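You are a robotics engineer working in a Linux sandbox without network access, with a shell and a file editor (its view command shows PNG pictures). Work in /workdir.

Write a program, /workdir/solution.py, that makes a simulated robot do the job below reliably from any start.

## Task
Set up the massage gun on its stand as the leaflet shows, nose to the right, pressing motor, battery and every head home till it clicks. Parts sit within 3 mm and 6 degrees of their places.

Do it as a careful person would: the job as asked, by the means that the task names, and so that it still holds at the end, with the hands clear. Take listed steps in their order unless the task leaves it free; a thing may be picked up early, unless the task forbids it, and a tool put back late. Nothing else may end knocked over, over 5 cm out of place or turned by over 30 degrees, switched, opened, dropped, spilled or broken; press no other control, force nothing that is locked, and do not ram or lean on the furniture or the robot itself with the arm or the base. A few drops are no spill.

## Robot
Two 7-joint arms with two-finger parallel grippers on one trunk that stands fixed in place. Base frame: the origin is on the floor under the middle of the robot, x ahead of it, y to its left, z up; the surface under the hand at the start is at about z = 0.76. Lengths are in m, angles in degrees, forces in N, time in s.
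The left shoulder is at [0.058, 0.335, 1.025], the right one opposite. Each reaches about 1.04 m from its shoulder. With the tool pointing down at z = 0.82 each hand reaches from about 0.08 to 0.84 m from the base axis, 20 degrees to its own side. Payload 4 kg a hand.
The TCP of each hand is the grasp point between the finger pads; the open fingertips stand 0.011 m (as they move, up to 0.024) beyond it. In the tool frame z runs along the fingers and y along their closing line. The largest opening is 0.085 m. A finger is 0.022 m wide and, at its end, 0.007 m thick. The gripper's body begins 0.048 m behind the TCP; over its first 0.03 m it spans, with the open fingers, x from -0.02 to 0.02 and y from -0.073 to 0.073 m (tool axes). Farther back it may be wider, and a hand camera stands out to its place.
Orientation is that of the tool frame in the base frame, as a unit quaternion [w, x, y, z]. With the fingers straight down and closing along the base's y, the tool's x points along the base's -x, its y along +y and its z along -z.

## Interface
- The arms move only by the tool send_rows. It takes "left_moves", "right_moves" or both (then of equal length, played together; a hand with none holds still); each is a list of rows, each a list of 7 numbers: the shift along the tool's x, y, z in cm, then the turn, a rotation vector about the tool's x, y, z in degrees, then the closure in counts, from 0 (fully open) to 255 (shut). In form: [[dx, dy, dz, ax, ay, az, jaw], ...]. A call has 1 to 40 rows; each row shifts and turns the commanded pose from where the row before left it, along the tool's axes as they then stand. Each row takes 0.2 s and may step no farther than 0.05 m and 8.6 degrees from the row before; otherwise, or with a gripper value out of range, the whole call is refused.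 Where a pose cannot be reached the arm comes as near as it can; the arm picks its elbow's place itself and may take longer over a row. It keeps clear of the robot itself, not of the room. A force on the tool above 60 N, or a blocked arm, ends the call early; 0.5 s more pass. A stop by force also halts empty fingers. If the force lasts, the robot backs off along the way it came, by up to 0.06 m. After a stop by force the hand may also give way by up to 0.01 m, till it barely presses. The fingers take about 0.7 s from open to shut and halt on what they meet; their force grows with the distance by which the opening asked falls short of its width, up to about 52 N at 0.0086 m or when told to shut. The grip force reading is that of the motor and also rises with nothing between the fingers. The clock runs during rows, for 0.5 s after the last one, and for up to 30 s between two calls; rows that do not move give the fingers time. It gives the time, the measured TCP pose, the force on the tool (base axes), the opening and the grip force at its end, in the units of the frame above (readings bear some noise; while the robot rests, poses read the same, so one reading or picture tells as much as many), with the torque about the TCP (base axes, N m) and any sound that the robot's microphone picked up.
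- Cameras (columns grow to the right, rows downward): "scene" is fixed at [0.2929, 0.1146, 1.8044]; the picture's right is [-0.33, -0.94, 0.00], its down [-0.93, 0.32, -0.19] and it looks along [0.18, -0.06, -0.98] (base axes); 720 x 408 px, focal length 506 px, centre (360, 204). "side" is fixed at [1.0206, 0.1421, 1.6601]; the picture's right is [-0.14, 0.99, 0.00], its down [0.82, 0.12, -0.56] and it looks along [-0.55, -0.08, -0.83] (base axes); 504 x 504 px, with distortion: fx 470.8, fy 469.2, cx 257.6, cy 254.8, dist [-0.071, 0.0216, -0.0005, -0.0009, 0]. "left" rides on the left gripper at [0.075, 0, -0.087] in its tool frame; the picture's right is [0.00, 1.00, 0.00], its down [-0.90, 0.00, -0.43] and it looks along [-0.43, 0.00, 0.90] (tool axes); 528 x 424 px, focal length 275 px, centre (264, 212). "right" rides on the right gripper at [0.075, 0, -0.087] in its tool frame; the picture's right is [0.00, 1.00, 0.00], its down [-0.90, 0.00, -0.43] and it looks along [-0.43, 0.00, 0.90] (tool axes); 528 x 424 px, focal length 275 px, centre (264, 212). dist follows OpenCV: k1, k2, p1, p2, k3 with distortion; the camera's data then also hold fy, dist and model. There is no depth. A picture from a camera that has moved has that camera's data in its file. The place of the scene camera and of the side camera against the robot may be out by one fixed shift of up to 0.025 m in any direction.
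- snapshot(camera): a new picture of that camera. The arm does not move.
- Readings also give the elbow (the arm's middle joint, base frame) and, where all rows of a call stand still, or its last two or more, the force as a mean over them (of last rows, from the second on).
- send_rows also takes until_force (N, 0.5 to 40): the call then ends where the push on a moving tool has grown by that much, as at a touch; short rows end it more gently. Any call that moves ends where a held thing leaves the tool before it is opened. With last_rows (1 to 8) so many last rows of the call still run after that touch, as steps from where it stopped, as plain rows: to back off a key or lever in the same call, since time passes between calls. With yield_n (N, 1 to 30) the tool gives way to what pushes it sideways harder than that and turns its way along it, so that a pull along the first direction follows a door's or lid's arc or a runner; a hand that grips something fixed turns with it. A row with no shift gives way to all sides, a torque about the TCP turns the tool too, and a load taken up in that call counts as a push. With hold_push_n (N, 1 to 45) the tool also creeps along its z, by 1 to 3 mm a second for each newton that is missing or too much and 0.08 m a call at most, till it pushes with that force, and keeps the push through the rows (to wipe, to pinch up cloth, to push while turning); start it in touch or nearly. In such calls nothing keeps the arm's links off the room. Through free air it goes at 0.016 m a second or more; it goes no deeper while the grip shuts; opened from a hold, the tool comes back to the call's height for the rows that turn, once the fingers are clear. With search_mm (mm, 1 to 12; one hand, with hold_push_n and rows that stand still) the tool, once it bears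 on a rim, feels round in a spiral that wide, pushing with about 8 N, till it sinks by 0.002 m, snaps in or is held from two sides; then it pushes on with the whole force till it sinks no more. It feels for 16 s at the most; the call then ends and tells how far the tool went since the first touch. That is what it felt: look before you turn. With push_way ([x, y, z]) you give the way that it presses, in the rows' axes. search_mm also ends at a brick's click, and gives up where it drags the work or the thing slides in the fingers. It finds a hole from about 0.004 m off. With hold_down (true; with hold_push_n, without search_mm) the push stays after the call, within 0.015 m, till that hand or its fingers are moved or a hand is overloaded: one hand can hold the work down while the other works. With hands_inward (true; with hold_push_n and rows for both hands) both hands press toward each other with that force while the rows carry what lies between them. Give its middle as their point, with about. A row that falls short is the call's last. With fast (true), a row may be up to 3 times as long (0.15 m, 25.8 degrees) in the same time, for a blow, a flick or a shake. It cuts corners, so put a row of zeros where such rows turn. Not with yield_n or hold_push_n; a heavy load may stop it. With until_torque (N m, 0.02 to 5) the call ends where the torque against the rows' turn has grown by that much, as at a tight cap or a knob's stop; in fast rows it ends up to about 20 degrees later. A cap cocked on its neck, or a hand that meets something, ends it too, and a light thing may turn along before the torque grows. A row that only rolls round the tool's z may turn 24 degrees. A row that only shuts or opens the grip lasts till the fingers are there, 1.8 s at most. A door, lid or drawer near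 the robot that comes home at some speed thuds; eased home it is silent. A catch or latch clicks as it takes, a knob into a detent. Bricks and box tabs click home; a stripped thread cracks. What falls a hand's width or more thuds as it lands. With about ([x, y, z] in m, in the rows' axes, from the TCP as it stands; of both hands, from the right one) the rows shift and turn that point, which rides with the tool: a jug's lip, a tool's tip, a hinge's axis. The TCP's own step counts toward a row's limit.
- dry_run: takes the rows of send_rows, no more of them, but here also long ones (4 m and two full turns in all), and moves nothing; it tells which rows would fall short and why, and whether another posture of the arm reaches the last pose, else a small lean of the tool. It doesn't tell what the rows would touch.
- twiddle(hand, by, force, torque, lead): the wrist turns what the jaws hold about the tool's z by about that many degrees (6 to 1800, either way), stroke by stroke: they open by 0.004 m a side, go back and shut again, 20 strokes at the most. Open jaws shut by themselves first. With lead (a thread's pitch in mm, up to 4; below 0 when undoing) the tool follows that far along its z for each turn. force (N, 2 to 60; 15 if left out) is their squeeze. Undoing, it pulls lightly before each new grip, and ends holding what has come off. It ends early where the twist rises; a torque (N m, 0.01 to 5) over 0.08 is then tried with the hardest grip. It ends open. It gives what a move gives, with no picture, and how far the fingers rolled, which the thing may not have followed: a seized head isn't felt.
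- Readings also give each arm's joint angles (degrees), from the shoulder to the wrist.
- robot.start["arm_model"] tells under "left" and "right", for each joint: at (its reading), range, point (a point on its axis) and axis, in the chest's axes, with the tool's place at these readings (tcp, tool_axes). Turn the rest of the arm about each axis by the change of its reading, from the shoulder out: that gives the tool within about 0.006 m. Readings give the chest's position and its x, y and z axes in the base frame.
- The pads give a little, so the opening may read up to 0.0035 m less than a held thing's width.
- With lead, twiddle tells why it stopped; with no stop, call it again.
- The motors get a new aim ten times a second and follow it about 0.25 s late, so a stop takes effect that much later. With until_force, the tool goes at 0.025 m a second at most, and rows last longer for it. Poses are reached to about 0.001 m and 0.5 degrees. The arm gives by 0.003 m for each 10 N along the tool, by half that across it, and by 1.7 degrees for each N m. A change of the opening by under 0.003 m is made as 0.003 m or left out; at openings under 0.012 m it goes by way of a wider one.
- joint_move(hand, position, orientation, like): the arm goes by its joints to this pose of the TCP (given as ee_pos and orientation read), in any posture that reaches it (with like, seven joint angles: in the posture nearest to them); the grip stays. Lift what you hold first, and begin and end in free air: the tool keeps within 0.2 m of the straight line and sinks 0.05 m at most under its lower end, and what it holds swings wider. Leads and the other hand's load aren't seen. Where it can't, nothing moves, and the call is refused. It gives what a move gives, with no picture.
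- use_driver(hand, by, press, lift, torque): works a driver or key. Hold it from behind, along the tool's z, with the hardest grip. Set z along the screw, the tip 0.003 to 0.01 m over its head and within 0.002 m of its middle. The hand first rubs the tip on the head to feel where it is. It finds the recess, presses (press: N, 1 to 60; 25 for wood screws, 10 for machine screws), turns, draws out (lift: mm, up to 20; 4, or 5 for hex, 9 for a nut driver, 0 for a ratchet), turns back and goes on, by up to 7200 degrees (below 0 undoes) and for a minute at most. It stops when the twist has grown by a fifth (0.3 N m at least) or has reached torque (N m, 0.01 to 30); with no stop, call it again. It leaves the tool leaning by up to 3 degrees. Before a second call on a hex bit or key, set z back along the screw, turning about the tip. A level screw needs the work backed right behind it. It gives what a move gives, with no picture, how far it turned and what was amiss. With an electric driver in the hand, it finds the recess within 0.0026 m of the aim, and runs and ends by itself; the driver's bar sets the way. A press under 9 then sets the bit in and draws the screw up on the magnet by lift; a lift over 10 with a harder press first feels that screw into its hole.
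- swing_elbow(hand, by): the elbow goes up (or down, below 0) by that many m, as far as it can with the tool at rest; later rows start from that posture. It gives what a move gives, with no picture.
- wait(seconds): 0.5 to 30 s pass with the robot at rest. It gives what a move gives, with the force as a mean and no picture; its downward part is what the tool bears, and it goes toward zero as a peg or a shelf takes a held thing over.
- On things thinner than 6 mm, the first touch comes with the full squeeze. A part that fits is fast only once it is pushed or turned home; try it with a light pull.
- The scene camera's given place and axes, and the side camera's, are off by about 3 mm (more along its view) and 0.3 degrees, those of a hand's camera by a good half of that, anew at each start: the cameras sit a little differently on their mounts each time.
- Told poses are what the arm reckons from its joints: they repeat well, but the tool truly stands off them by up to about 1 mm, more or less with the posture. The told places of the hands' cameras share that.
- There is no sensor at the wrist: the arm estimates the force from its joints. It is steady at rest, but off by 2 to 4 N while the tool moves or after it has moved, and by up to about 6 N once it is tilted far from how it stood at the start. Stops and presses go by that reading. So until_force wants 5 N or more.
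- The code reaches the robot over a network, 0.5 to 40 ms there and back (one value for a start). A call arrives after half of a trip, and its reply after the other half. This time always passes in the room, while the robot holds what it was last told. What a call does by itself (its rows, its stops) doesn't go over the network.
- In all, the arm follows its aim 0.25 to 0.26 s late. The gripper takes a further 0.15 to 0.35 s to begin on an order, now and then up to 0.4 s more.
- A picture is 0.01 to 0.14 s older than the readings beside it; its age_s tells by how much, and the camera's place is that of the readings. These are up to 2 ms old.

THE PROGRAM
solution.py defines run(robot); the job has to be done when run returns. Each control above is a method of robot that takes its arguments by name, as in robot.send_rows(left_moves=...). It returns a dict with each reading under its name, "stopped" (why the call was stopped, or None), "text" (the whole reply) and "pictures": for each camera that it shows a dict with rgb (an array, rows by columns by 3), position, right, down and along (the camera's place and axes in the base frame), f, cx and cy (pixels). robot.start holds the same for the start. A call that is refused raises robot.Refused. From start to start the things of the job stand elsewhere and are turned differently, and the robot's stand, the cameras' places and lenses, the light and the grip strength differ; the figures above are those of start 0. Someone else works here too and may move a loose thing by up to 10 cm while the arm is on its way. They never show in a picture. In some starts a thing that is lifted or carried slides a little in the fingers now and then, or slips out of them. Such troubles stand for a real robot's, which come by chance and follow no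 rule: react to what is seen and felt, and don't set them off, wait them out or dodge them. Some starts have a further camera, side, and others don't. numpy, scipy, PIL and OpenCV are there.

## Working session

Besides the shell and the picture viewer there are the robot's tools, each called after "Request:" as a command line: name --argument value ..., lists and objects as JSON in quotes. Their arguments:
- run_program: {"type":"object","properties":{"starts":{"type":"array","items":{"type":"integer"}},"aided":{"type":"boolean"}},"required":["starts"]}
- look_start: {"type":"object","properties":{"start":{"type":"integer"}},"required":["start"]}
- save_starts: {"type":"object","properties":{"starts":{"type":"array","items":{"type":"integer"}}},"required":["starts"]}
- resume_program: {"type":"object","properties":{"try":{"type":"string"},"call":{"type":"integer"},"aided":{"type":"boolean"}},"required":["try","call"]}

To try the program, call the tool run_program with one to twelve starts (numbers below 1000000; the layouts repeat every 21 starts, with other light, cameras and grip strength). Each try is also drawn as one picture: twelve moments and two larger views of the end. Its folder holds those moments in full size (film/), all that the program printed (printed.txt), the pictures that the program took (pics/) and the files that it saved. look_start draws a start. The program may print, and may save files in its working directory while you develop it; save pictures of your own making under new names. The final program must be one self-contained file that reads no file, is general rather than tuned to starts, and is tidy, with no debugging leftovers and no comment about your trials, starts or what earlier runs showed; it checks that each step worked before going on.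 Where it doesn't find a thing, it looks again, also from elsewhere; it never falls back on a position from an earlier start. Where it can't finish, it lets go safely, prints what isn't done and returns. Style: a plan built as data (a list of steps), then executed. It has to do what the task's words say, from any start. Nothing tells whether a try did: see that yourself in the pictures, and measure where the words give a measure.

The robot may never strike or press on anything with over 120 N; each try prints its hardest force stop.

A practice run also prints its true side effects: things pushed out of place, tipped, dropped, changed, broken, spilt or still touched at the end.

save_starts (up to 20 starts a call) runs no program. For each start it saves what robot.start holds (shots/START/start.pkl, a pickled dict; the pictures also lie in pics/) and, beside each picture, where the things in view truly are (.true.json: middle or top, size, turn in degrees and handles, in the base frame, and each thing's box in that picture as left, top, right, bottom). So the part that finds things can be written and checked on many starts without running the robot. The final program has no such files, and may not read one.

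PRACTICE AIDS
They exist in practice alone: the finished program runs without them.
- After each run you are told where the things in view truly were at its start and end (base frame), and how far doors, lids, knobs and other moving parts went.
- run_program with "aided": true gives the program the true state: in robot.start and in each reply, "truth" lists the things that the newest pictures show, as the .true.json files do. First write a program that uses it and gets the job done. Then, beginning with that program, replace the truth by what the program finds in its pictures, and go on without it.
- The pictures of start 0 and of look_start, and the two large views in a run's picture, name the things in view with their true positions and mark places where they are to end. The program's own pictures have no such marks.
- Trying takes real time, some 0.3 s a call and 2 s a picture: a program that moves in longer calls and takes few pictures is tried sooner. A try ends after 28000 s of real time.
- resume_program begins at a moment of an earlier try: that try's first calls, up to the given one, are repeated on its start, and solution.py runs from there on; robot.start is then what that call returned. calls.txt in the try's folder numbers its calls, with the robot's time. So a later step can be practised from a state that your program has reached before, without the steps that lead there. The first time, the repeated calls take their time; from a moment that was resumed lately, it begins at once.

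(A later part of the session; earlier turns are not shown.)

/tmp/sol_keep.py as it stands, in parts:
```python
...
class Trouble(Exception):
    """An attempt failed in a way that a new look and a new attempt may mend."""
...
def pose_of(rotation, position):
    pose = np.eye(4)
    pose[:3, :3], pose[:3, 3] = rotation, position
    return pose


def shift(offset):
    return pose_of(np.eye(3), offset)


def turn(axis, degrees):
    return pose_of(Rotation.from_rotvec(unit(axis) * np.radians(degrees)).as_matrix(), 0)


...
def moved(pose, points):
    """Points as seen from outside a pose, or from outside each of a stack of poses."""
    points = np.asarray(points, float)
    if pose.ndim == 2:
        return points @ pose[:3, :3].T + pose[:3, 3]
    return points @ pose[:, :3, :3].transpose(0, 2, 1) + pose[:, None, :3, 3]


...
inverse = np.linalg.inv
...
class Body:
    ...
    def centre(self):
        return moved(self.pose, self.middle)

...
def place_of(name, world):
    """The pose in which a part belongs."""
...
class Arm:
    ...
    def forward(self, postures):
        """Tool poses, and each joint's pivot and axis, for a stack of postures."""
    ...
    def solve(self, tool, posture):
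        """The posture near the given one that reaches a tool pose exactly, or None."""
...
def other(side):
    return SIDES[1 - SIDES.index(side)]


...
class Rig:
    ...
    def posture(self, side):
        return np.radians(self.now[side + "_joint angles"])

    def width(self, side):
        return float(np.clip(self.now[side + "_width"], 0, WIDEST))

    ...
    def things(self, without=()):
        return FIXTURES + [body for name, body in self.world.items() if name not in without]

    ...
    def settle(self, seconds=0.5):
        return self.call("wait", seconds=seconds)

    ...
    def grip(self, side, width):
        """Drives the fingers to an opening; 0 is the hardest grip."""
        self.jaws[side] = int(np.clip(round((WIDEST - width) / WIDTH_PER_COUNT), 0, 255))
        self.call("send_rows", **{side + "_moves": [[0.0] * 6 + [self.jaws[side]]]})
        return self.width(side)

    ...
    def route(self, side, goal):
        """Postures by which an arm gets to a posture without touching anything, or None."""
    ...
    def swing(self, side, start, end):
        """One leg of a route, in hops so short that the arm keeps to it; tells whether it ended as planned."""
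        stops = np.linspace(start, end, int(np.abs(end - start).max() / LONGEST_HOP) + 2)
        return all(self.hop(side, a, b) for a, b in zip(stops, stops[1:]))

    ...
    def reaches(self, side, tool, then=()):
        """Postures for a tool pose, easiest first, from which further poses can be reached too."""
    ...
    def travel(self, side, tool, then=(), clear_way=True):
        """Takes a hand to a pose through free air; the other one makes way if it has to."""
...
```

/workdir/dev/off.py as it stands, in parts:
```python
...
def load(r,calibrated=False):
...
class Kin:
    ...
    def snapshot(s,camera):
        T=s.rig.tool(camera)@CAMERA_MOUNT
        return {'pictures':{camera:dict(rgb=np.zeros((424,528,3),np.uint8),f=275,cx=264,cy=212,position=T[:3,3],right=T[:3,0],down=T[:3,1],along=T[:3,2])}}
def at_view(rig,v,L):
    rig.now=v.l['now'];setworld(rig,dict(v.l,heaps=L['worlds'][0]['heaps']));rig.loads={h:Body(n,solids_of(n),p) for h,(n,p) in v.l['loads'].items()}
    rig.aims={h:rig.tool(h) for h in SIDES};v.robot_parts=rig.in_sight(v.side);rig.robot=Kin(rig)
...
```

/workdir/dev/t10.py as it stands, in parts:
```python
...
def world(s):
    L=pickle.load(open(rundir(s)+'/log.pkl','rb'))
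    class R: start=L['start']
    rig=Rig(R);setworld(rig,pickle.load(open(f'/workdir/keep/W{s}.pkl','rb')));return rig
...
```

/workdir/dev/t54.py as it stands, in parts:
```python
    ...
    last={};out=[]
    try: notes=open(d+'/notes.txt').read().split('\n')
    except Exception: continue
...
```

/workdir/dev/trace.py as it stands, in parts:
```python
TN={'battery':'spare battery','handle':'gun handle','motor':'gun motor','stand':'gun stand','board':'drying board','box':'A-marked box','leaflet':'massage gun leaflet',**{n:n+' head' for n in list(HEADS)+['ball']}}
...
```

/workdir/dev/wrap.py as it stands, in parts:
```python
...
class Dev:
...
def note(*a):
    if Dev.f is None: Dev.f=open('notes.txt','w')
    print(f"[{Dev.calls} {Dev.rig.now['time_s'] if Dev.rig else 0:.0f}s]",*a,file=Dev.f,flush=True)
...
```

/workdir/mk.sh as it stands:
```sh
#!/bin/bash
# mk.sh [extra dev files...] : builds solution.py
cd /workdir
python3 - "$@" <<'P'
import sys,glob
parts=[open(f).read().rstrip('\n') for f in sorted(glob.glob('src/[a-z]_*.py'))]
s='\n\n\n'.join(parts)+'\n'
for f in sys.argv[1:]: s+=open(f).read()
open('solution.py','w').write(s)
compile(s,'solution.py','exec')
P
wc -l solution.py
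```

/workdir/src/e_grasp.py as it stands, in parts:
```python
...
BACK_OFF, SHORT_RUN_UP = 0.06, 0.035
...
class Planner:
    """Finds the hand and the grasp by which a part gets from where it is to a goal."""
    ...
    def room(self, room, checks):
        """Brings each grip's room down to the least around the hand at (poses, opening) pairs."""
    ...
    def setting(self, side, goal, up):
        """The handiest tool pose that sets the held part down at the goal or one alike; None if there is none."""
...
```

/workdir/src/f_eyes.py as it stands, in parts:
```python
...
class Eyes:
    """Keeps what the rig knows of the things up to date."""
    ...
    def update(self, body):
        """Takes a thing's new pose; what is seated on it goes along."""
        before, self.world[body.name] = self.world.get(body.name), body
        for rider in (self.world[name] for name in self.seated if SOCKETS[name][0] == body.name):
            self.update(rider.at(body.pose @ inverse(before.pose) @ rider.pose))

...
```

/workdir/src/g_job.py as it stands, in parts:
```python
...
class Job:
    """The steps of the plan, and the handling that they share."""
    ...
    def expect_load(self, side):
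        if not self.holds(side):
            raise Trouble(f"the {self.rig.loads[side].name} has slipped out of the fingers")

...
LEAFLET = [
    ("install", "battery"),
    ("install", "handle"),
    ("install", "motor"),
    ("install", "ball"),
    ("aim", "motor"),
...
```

View /workdir/v/a.png

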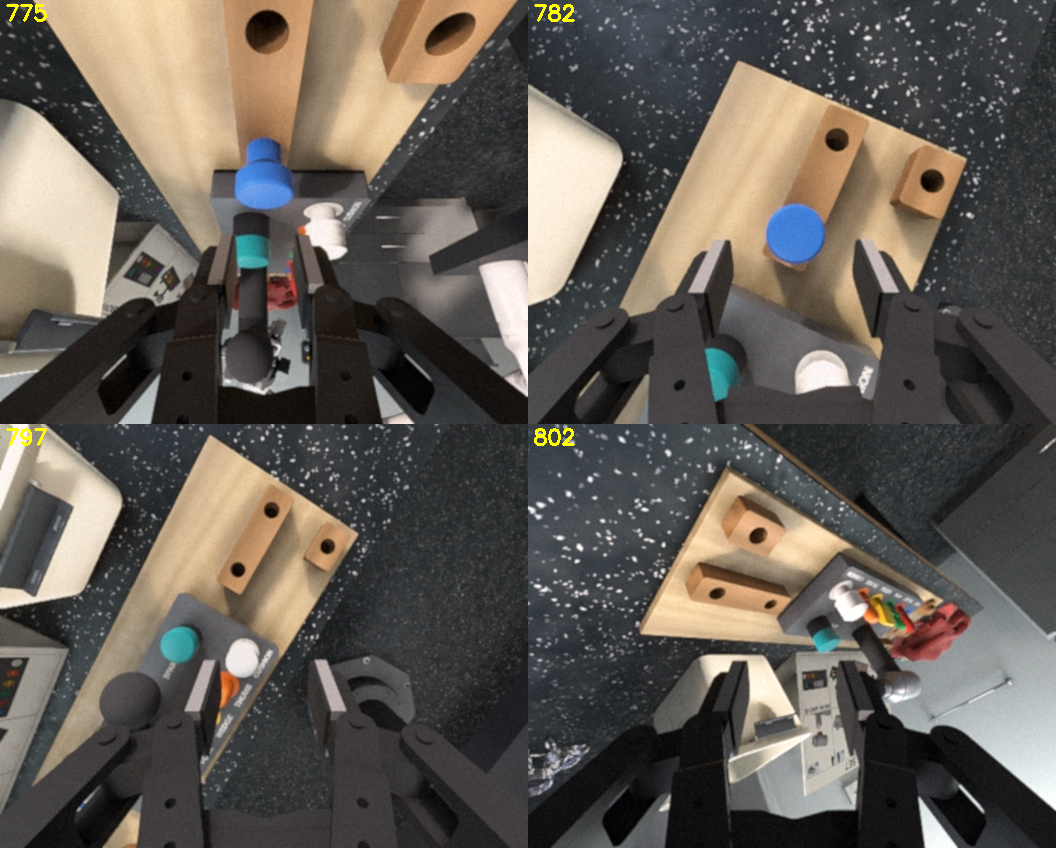

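```bash
cd /workdir; for d in runs/02[6-9]_* runs/030_*; do [ -f $d/notes.txt ] && grep -H "left the tool\|slipped out" $d/notes.txt | sed -e 's#runs/##; s#/notes.txt##' | cut -c1-170; done; ls -d runs/02[6-9]_* runs/030_* | wc -l; cat > dev/t63.py <<'E'
import glob
for d in sorted(glob.glob('/workdir/runs/03[28]_*')):
    L=[l.split() for l in open(d+'/calls.txt') if l[0].isdigit()];k=[l[3] for l in L];t=[float(l[1]) for l in L]
    hits=[(L[i][0],round(t[i]-t[i-1],1)) for i in range(1,len(k)-3) if k[i:i+3]==['joint_move','wait','send_rows']]
    print(d.split('/')[-1],hits)
E
python3 dev/t63.py
```

```text
026_start6:[768 1349s]    * send_rows 25 stopped in row 8 (right hand): the held thing left the tool; the commanded pose is now the measured one
026_start6:[770 1353s] !! the battery has slipped out of the fingers
028_start21:[708 1070s]    * joint_move  stopped (right hand): the held thing left the tool; the commanded pose is now the measured one
028_start25:[88 170s]    * send_rows 9 stopped in row 10 (right hand): the held thing left the tool; the commanded pose is now the measured one
028_start25:[89 173s] !! the battery has slipped out of the fingers
028_start26:[78 142s]    * joint_move  stopped (right hand): the held thing left the tool; the commanded pose is now the measured one
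028_start26:[367 558s]    * send_rows 9 stopped in row 7 (left hand): the held thing left the tool; the commanded pose is now the measured one
029_start168019:[330 502s]    * joint_move  stopped (right hand): the held thing left the tool; the commanded pose is now the measured one
030_start1301:[264 421s]    * send_rows 25 stopped in row 7 (right hand): the held thing left the tool; the commanded pose is now the measured one
030_start1301:[266 425s] !! the ball has slipped out of the fingers
43
032_start217977 []
032_start344853 []
032_start353650 [('327', 1.9), ('531', 2.0)]
032_start42006 []
032_start495527 []
032_start642923 [('250', 2.4), ('674', 1.9)]
032_start731561 [('85', 1.8)]
032_start73474 [('86', 1.5)]
032_start859364 [('406', 1.4)]
032_start895264 [('312', 1.8)]
032_start899455 [('78', 1.8), ('111', 1.6), ('662', 1.6)]
032_start952329 []
038_start205080 []
038_start506243 [('83', 1.2), ('631', 1.9)]
038_start522187 [('84', 1.2)]
038_start644871 [('77', 1.8)]
038_start677059 [('99', 1.9), ('377', 1.7), ('699', 1.4), ('792', 0.7)]
038_start694064 [('78', 1.7), ('354', 1.8), ('661', 1.4)]
038_start723963 [('240', 2.3)]
038_start80523 [('234', 1.5)]
038_start847850 [('86', 2.0), ('678', 1.9)]
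038_start89560 [('87', 1.8)]
038_start922277 [('82', 1.7), ('111', 1.8)]
038_start971677 []
```

```bash
cd /workdir; export OMP_NUM_THREADS=1; cat > dev/t64.py <<'E'
exec(open('/workdir/dev/off.py').read())
def carries(r):
    rig,V,L=load(r,True)
    for a,b in zip(V,V[1:]):
        if a.tag.startswith('grasp') and b.tag.startswith('insert') and b.side in b.l['loads'] and a.side==b.side:
            at_view(rig,b,L);side=b.side;goal=rig.posture(side);ld=rig.loads[side]
            start=shift(0.06*Z)@a.l['world'][ld.name]@inverse(ld.pose)
            p=rig.arms[side].solve(start,np.radians(a.l['now'][side+'_joint angles']))
            if p is None: continue
            n=dict(rig.now);o=other(side)
            for k in ('_joint angles','_ee_pos','_orientation'): n[o+k]=b.l['now'][o+k]
            x,y,z,w=Rotation.from_matrix(start[:3,:3]).as_quat()
            n.update({side+'_joint angles':np.degrees(p),side+'_ee_pos':start[:3,3],side+'_orientation':[w,x,y,z]});rig.now=n
            yield rig,side,goal
def path_of(rig,side,stops):
    P=np.vstack([np.linspace(a,b,int(np.abs(b-a).max()/0.03)+3) for a,b in zip(stops,stops[1:])])
    ld=rig.loads[side];c=moved(rig.arms[side].forward(P)[0]@ld.pose,ld.middle)
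    return moved(inverse(rig.world['board'].pose),c)
if __name__=='__main__':
  for d in sorted(glob.glob('/workdir/runs/030_*'))[:int(sys.argv[1])]:
    out=[]
    for rig,side,goal in carries(d):
        t=time.process_time();stops=rig.route(side,goal);t=time.process_time()-t
        if stops is None: out.append(rig.loads[side].name+':none');continue
        c=path_of(rig,side,stops)*1000
        out.append(f"{rig.loads[side].name[:4]}:v{c[:,1].min():.0f} h{c[:,2].max():.0f} o{np.mean(c[:,1]<-110):.1f}")
    print(d.split('start')[-1],' | '.join(out),flush=True)
E
time python3 dev/t64.py 12
```

```text
1301 batt:v-66 h530 o0.0 | hand:v-78 h240 o0.0 | moto:v-248 h226 o0.2 | ball:v-299 h449 o0.2 | fork:v-106 h372 o0.0 | wedg:v-290 h222 o0.2 | thum:v-210 h381 o0.1 | cush:v-212 h289 o0.1 | bull:v-84 h292 o0.0 | flat:v-398 h413 o0.2
1724 batt:v-105 h443 o0.0 | hand:v-86 h211 o0.0 | moto:v-249 h225 o0.2 | ball:v-302 h450 o0.1 | fork:v-133 h440 o0.0 | wedg:v-291 h282 o0.2 | thum:v-212 h324 o0.1 | cush:v-211 h282 o0.2 | bull:v-100 h290 o0.0 | flat:v-118 h277 o0.1
2143 batt:v-44 h305 o0.0 | hand:v-40 h447 o0.0 | moto:v-248 h226 o0.2 | ball:v-301 h450 o0.2 | fork:v-134 h218 o0.1 | wedg:v-291 h281 o0.2 | thum:v-210 h332 o0.2 | cush:v-215 h281 o0.1 | bull:v-98 h290 o0.0 | flat:v-209 h198 o0.3
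3069 batt:v-120 h485 o0.1 | hand:v-101 h208 o0.0 | moto:v-249 h225 o0.2 | ball:v-305 h450 o0.2 | fork:v-150 h328 o0.2 | wedg:v-290 h282 o0.2 | thum:v-211 h301 o0.2 | cush:v-214 h285 o0.1 | bullet:none | flat:v-175 h296 o0.2
4214 batt:v-50 h523 o0.0 | hand:v-91 h191 o0.0 | moto:v-248 h225 o0.2 | ball:v-293 h513 o0.2 | fork:v-117 h440 o0.0 | wedg:v-290 h282 o0.2 | thum:v-211 h390 o0.1 | cush:v-212 h282 o0.1 | bull:v-124 h444 o0.0 | flat:v-127 h277 o0.1
430 batt:v-43 h440 o0.0 | hand:v-105 h194 o0.0 | moto:v-249 h226 o0.2 | ball:v-16 h442 o0.0 | fork:v-171 h294 o0.1 | wedg:v-291 h282 o0.2 | thum:v-211 h282 o0.1 | cush:v-211 h221 o0.1 | bull:v-131 h445 o0.1 | flat:v-348 h376 o0.2
431 batt:v-42 h270 o0.0 | hand:v-87 h209 o0.0 | moto:v-250 h224 o0.2 | ball:v-291 h340 o0.1 | fork:v-97 h289 o0.0 | wedg:v-291 h222 o0.2 | thum:v-211 h304 o0.2 | cush:v-215 h286 o0.1 | bull:v-97 h291 o0.0 | flat:v-141 h276 o0.1
5013 batt:v10 h250 o0.0 | hand:v-93 h223 o0.0 | moto:v-249 h225 o0.2 | ball:v-296 h370 o0.1 | fork:v-95 h289 o0.0 | wedg:v-290 h281 o0.2 | thum:v-211 h282 o0.1 | cush:v-210 h280 o0.1 | bull:v-154 h328 o0.1 | flat:v-125 h280 o0.1
6120 batt:v-79 h333 o0.0 | hand:v-102 h202 o0.0 | moto:v-249 h226 o0.2 | ball:v-204 h468 o0.1 | fork:none | wedg:v-291 h282 o0.1 | thum:v-211 h282 o0.1 | cush:v-211 h281 o0.1 | bull:v-103 h272 o0.0 | flat:v-184 h290 o0.2
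7346 batt:v-87 h466 o0.0 | hand:v-41 h325 o0.0 | moto:v-248 h225 o0.2 | ball:v-292 h270 o0.1 | fork:v-76 h746 o0.0 | wedg:v-291 h283 o0.2 | thum:v-211 h322 o0.2 | cush:v-211 h284 o0.1 | bull:v-151 h447 o0.1 | flat:v-130 h279 o0.1
871 batt:v-54 h446 o0.0 | hand:v-106 h195 o0.0 | moto:v-248 h225 o0.2 | ball:v-39 h439 o0.0 | fork:v-190 h291 o0.3 | wedg:v-292 h192 o0.2 | thum:v-210 h281 o0.1 | cush:v-210 h220 o0.1 | flat:v-219 h262 o0.2 | bull:v-307 h223 o0.2
872 batt:v-38 h270 o0.0 | hand:v-86 h210 o0.0 | moto:v-248 h224 o0.2 | ball:v-290 h340 o0.1 | fork:v-86 h290 o0.0 | wedg:v-290 h221 o0.2 | thum:v-210 h302 o0.2 | cush:v-214 h286 o0.1 | bull:v-94 h291 o0.0 | flat:v-145 h277 o0.1
real	0m56.702s
user	0m52.436s
sys	0m1.807s
```

```bash
cd /workdir; export OMP_NUM_THREADS=1; grep -n "def moved" -A6 src/a_geometry.py; cat > dev/t65.py <<'E'
__name__='x';exec(open('/workdir/dev/t64.py').read())
for rig,side,goal in carries('/workdir/runs/030_start431'):
    if rig.loads[side].name in('wedge','battery'):
        stops=rig.route(side,goal);c=path_of(rig,side,stops)*1000;print(rig.world['board'].pose,c.shape,len(stops));print(c[::8])
E
python3 dev/t65.py
```

```text
65:def moved(pose, points):
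66-    """Points as seen from outside a pose, or from outside each of a stack of poses."""
67-    points = np.asarray(points, float)
68-    if pose.ndim == 2:
69-        return points @ pose[:3, :3].T + pose[:3, 3]
70-    return points @ pose[:, :3, :3].transpose(0, 2, 1) + pose[:, None, :3, 3]
71-
[[ 0.    1.    0.    0.65]
 [-1.    0.   -0.   -0.12]
 [-0.   -0.    1.    0.76]
 [ 0.    0.    0.    1.  ]] (68, 68, 3) 4
[[[268.58  97.3   92.71]
  [268.59  97.28  92.66]
  [268.59  97.26  92.63]
  ...
  [233.73  88.58 128.14]
  [233.77  88.62 128.14]
  [233.81  88.67 128.14]]

 [[268.99  63.55 235.68]
  [269.    63.53 235.64]
  [269.    63.51 235.6 ]
  ...
  [234.14  54.83 271.11]
  [234.18  54.87 271.11]
  [234.22  54.92 271.11]]

 [[226.16  31.01 204.66]
  [226.17  30.99 204.61]
  [226.17  30.98 204.57]
  ...
  [191.31  22.3  240.09]
  [191.35  22.34 240.09]
  [191.39  22.39 240.09]]

 ...

 [[162.51 -34.98 194.82]
  [162.51 -35.   194.78]
  [162.52 -35.02 194.74]
  ...
  [127.66 -43.7  230.25]
  [127.69 -43.66 230.25]
  [127.74 -43.61 230.25]]

 [[129.1  -23.1  241.14]
  [129.11 -23.12 241.09]
  [129.11 -23.13 241.05]
  ...
  [ 94.25 -31.81 276.57]
  [ 94.29 -31.77 276.57]
  [ 94.33 -31.72 276.57]]

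 [[126.53  10.24 126.77]
  [126.54  10.22 126.72]
  [126.54  10.2  126.68]
  ...
  [ 91.68   1.52 162.2 ]
  [ 91.72   1.56 162.2 ]
  [ 91.76   1.61 162.2 ]]]
[[ 0.    1.    0.    0.65]
 [-1.    0.   -0.   -0.12]
 [-0.   -0.    1.    0.76]
 [ 0.    0.    0.    1.  ]] (60, 60, 3) 4
[[[-291.22   -2.07  114.28]
  [-291.21   -2.07  114.28]
  [-291.19   -2.08  114.28]
  ...
  [-290.95   -2.17  114.28]
  [-290.96   -2.16  114.28]
  [-290.97   -2.14  114.28]]

 [[-291.26  -27.11  214.27]
  [-291.24  -27.12  214.27]
  [-291.23  -27.13  214.27]
  ...
  [-290.98  -27.22  214.27]
  [-290.99  -27.2   214.27]
  [-291.01  -27.19  214.27]]

 [[-238.4   -26.15  213.76]
  [-238.38  -26.16  213.76]
  [-238.37  -26.16  213.76]
  ...
  [-238.12  -26.25  213.76]
  [-238.13  -26.24  213.76]
  [-238.14  -26.22  213.76]]

 ...

 [[ -55.36  -58.32  217.97]
  [ -55.34  -58.33  217.97]
  [ -55.33  -58.34  217.97]
  ...
  [ -55.08  -58.42  217.97]
  [ -55.09  -58.41  217.97]
  [ -55.1   -58.4   217.97]]

 [[   4.72  -81.04  221.44]
  [   4.74  -81.04  221.44]
  [   4.75  -81.05  221.44]
  ...
  [   4.99  -81.14  221.44]
  [   4.98  -81.13  221.44]
  [   4.97  -81.11  221.44]]

 [[  13.5   -65.78  155.4 ]
  [  13.52  -65.79  155.4 ]
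  [  13.53  -65.79  155.4 ]
  ...
  [  13.78  -65.88  155.4 ]
  [  13.77  -65.87  155.4 ]
  [  13.76  -65.86  155.4 ]]]
```

```bash
cd /workdir; export OMP_NUM_THREADS=1; sed -i 's/@ld.pose,ld.middle)/@ld.pose,[ld.middle])[:,0]/' dev/t64.py; time python3 dev/t64.py 12
```

```text
1301 batt:v-30 h276 o0.0 | hand:v-78 h173 o0.0 | moto:v-78 h226 o0.0 | ball:v-49 h411 o0.0 | fork:v-103 h285 o0.0 | wedg:v-84 h222 o0.0 | thum:v-85 h376 o0.0 | cush:v-99 h289 o0.0 | bull:v-84 h226 o0.0 | flat:v-99 h432 o0.0
1724 batt:v-79 h356 o0.0 | hand:v-86 h172 o0.0 | moto:v-78 h225 o0.0 | ball:v-81 h411 o0.0 | fork:v-108 h283 o0.0 | wedg:v-115 h282 o0.0 | thum:v-108 h322 o0.0 | cush:v-132 h282 o0.2 | bull:v-100 h285 o0.0 | flat:v-92 h277 o0.0
2143 batt:v-13 h216 o0.0 | hand:v11 h171 o0.0 | moto:v-78 h226 o0.0 | ball:v-48 h412 o0.0 | fork:v-134 h139 o0.1 | wedg:v-99 h281 o0.0 | thum:v-99 h329 o0.0 | cush:v-99 h281 o0.0 | bull:v-98 h287 o0.0 | flat:v-155 h181 o0.2
3069 batt:v-120 h356 o0.1 | hand:v-101 h171 o0.0 | moto:v-78 h225 o0.0 | ball:v-50 h412 o0.0 | fork:v-144 h184 o0.5 | wedg:v-100 h282 o0.0 | thum:v-100 h300 o0.0 | cush:v-100 h285 o0.0 | bullet:none | flat:v-100 h315 o0.0
4214 batt:v-15 h216 o0.0 | hand:v-91 h172 o0.0 | moto:v-78 h225 o0.0 | ball:v11 h490 o0.0 | fork:v-92 h321 o0.0 | wedg:v-99 h282 o0.0 | thum:v-84 h384 o0.0 | cush:v-98 h282 o0.0 | bull:v-99 h286 o0.0 | flat:v-99 h277 o0.0
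430 batt:v-8 h176 o0.0 | hand:v-105 h172 o0.0 | moto:v-78 h226 o0.0 | ball:v7 h227 o0.0 | fork:v-171 h318 o0.3 | wedg:v-93 h282 o0.0 | thum:v-98 h282 o0.0 | cush:v-87 h221 o0.0 | bull:v-104 h365 o0.0 | flat:v-79 h396 o0.0
431 batt:v-40 h277 o0.0 | hand:v-87 h175 o0.0 | moto:v-80 h224 o0.0 | ball:v-13 h329 o0.0 | fork:v-97 h184 o0.0 | wedg:v-84 h222 o0.0 | thum:v-101 h302 o0.0 | cush:v-101 h286 o0.0 | bull:v-97 h285 o0.0 | flat:v-95 h276 o0.0
5013 batt:v10 h143 o0.0 | hand:v-93 h173 o0.0 | moto:v-78 h225 o0.0 | ball:v-28 h332 o0.0 | fork:v-95 h183 o0.0 | wedg:v-98 h281 o0.0 | thum:v-99 h282 o0.0 | cush:v-99 h280 o0.0 | bull:v-119 h365 o0.1 | flat:v-98 h280 o0.0
6120 batt:v-52 h356 o0.0 | hand:v-102 h169 o0.0 | moto:v-78 h226 o0.0 | ball:v-84 h426 o0.0 | fork:none | wedg:v-99 h282 o0.0 | thum:v-98 h282 o0.0 | cush:v-99 h281 o0.0 | bull:v-74 h185 o0.0 | flat:v-99 h308 o0.0
7346 batt:v-54 h276 o0.0 | hand:v4 h173 o0.0 | moto:v-79 h225 o0.0 | ball:v-5 h232 o0.0 | fork:v-76 h753 o0.0 | wedg:v-98 h283 o0.0 | thum:v-99 h320 o0.0 | cush:v-100 h284 o0.0 | bull:v-118 h225 o0.2 | flat:v-99 h279 o0.0
871 batt:v-18 h215 o0.0 | hand:v-106 h172 o0.0 | moto:v-78 h225 o0.0 | ball:v-9 h233 o0.0 | fork:v-134 h152 o0.3 | wedg:v-122 h192 o0.1 | thum:v-99 h281 o0.0 | cush:v-90 h220 o0.0 | flat:v-72 h282 o0.0 | bull:v-81 h261 o0.0
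872 batt:v-37 h275 o0.0 | hand:v-86 h174 o0.0 | moto:v-78 h225 o0.0 | ball:v-16 h330 o0.0 | fork:v-86 h176 o0.0 | wedg:v-84 h221 o0.0 | thum:v-101 h301 o0.0 | cush:v-102 h286 o0.0 | bull:v-94 h285 o0.0 | flat:v-92 h277 o0.0
real	0m56.365s
user	0m52.455s
sys	0m1.167s
```

```bash
cd /workdir; export OMP_NUM_THREADS=1; cat > dev/x_drop.py <<'E'

# experiment: let each part go once on its way, to practise the recovery
Dev.dropped=set();Dev.rng=None;Dev.nowhere={}
_carry=Job.carry
def _drop_carry(j,side,goal,up):
    rig=j.rig;ld=rig.loads[side];name=ld.name
    if Dev.rng is None: Dev.rng=np.random.default_rng(int(time.time()*1000)%2**31)
    R=Dev.rng
    if name in Dev.dropped or np.linalg.norm(goal[:3,3]-place_of(name,j.world)[:3,3])>0.001: return _carry(j,side,goal,up)
    Dev.dropped.add(name)
    if name in('handle','motor') and R.random()<0.7 or name in('battery','ball') and R.random()<0.4: return _carry(j,side,goal,up)
    tool=Planner(rig,rig.load(side)).setting(side,goal,up)
    if tool is None: return _carry(j,side,goal,up)
    hover=shift(BACK_OFF*up)@tool;B=j.world['board'].pose;mode=DROP_MODE(R,name)
    if mode=='route':
        stops=next(filter(None,(rig.route(side,p) for p in itertools.islice(rig.reaches(side,hover,[tool]),3))),None)
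        if stops is None: return _carry(j,side,goal,up)
        L=np.cumsum([0]+[np.abs(b-a).max()+0.3 for a,b in zip(stops,stops[1:])]);s=R.uniform(0,L[-1]);k=int(np.searchsorted(L,s))-1
        stops=stops[:k+1]+[stops[k]+(stops[k+1]-stops[k])*(s-L[k])/(L[k+1]-L[k])]
        all(rig.swing(side,a,b) for a,b in zip(stops,stops[1:]))
    else:
        c0=moved(inverse(B),rig.load(side).centre());c1=moved(inverse(B),moved(goal,ld.middle))
        u=c0[0]+(c1[0]-c0[0])*R.uniform(0.15,0.95);v=R.uniform(-0.075,0.075);extra=R.choice([0,0,0.08]);ok=False
        for h in np.arange(0.11,0.36,0.03):
            for lean in (0,25,45):
                T=turn(Y,-lean)@pose_of(rig.tool(side)[:3,:3],0);T[:3,3]=moved(B,[u,v,h])-moved(T,ld.centre())
                for p in itertools.islice(rig.reaches(side,T),2):
                    if not ok and rig.room(side,p[None],rig.things())[0]>0.015: ok=rig.travel(side,shift(extra*Z)@T)
            if ok: break
    c=moved(inverse(B),rig.load(side).centre())*1000
    rig.grip(side,rig.width(side)+0.012);rig.settle(3);rig.grip(side,0);rig.robot.snapshot(camera='scene')
    t=Dev.T[TN[name]];e=moved(inverse(B),np.array(t['centre']))*1000
    note('DROP',name,mode,*c.round().astype(int),'->',*e.round().astype(int))
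    j.expect_load(side)
    return _carry(j,side,goal,up)
Job.carry=_drop_carry
DROP_MODE=lambda R,name:'route' if R.random()<0.35 else 'free'
_insp=Eyes.inspect
def _inspect(e,name):
    if Dev.nowhere.get(name,0)>=2: raise Trouble('given up')
    try: return _insp(e,name)
    except Trouble as t:
        Dev.nowhere[name]=Dev.nowhere.get(name,0)+('nowhere' in str(t));raise
Eyes.inspect=_inspect
PLAN=[s for s in PLAN[:2+len(LEAFLET)] if s[0]!='aim']+[("review","set")]+[s for s in LEAFLET if s[0]!='aim']+PLAN[-2:]
E
./mk.sh dev/wrap.py dev/trace.py dev/x_drop.py; df -h /workdir | tail -1
```

```text
2579 solution.py
/dev/vda        252G   11G   71G  13% /
```

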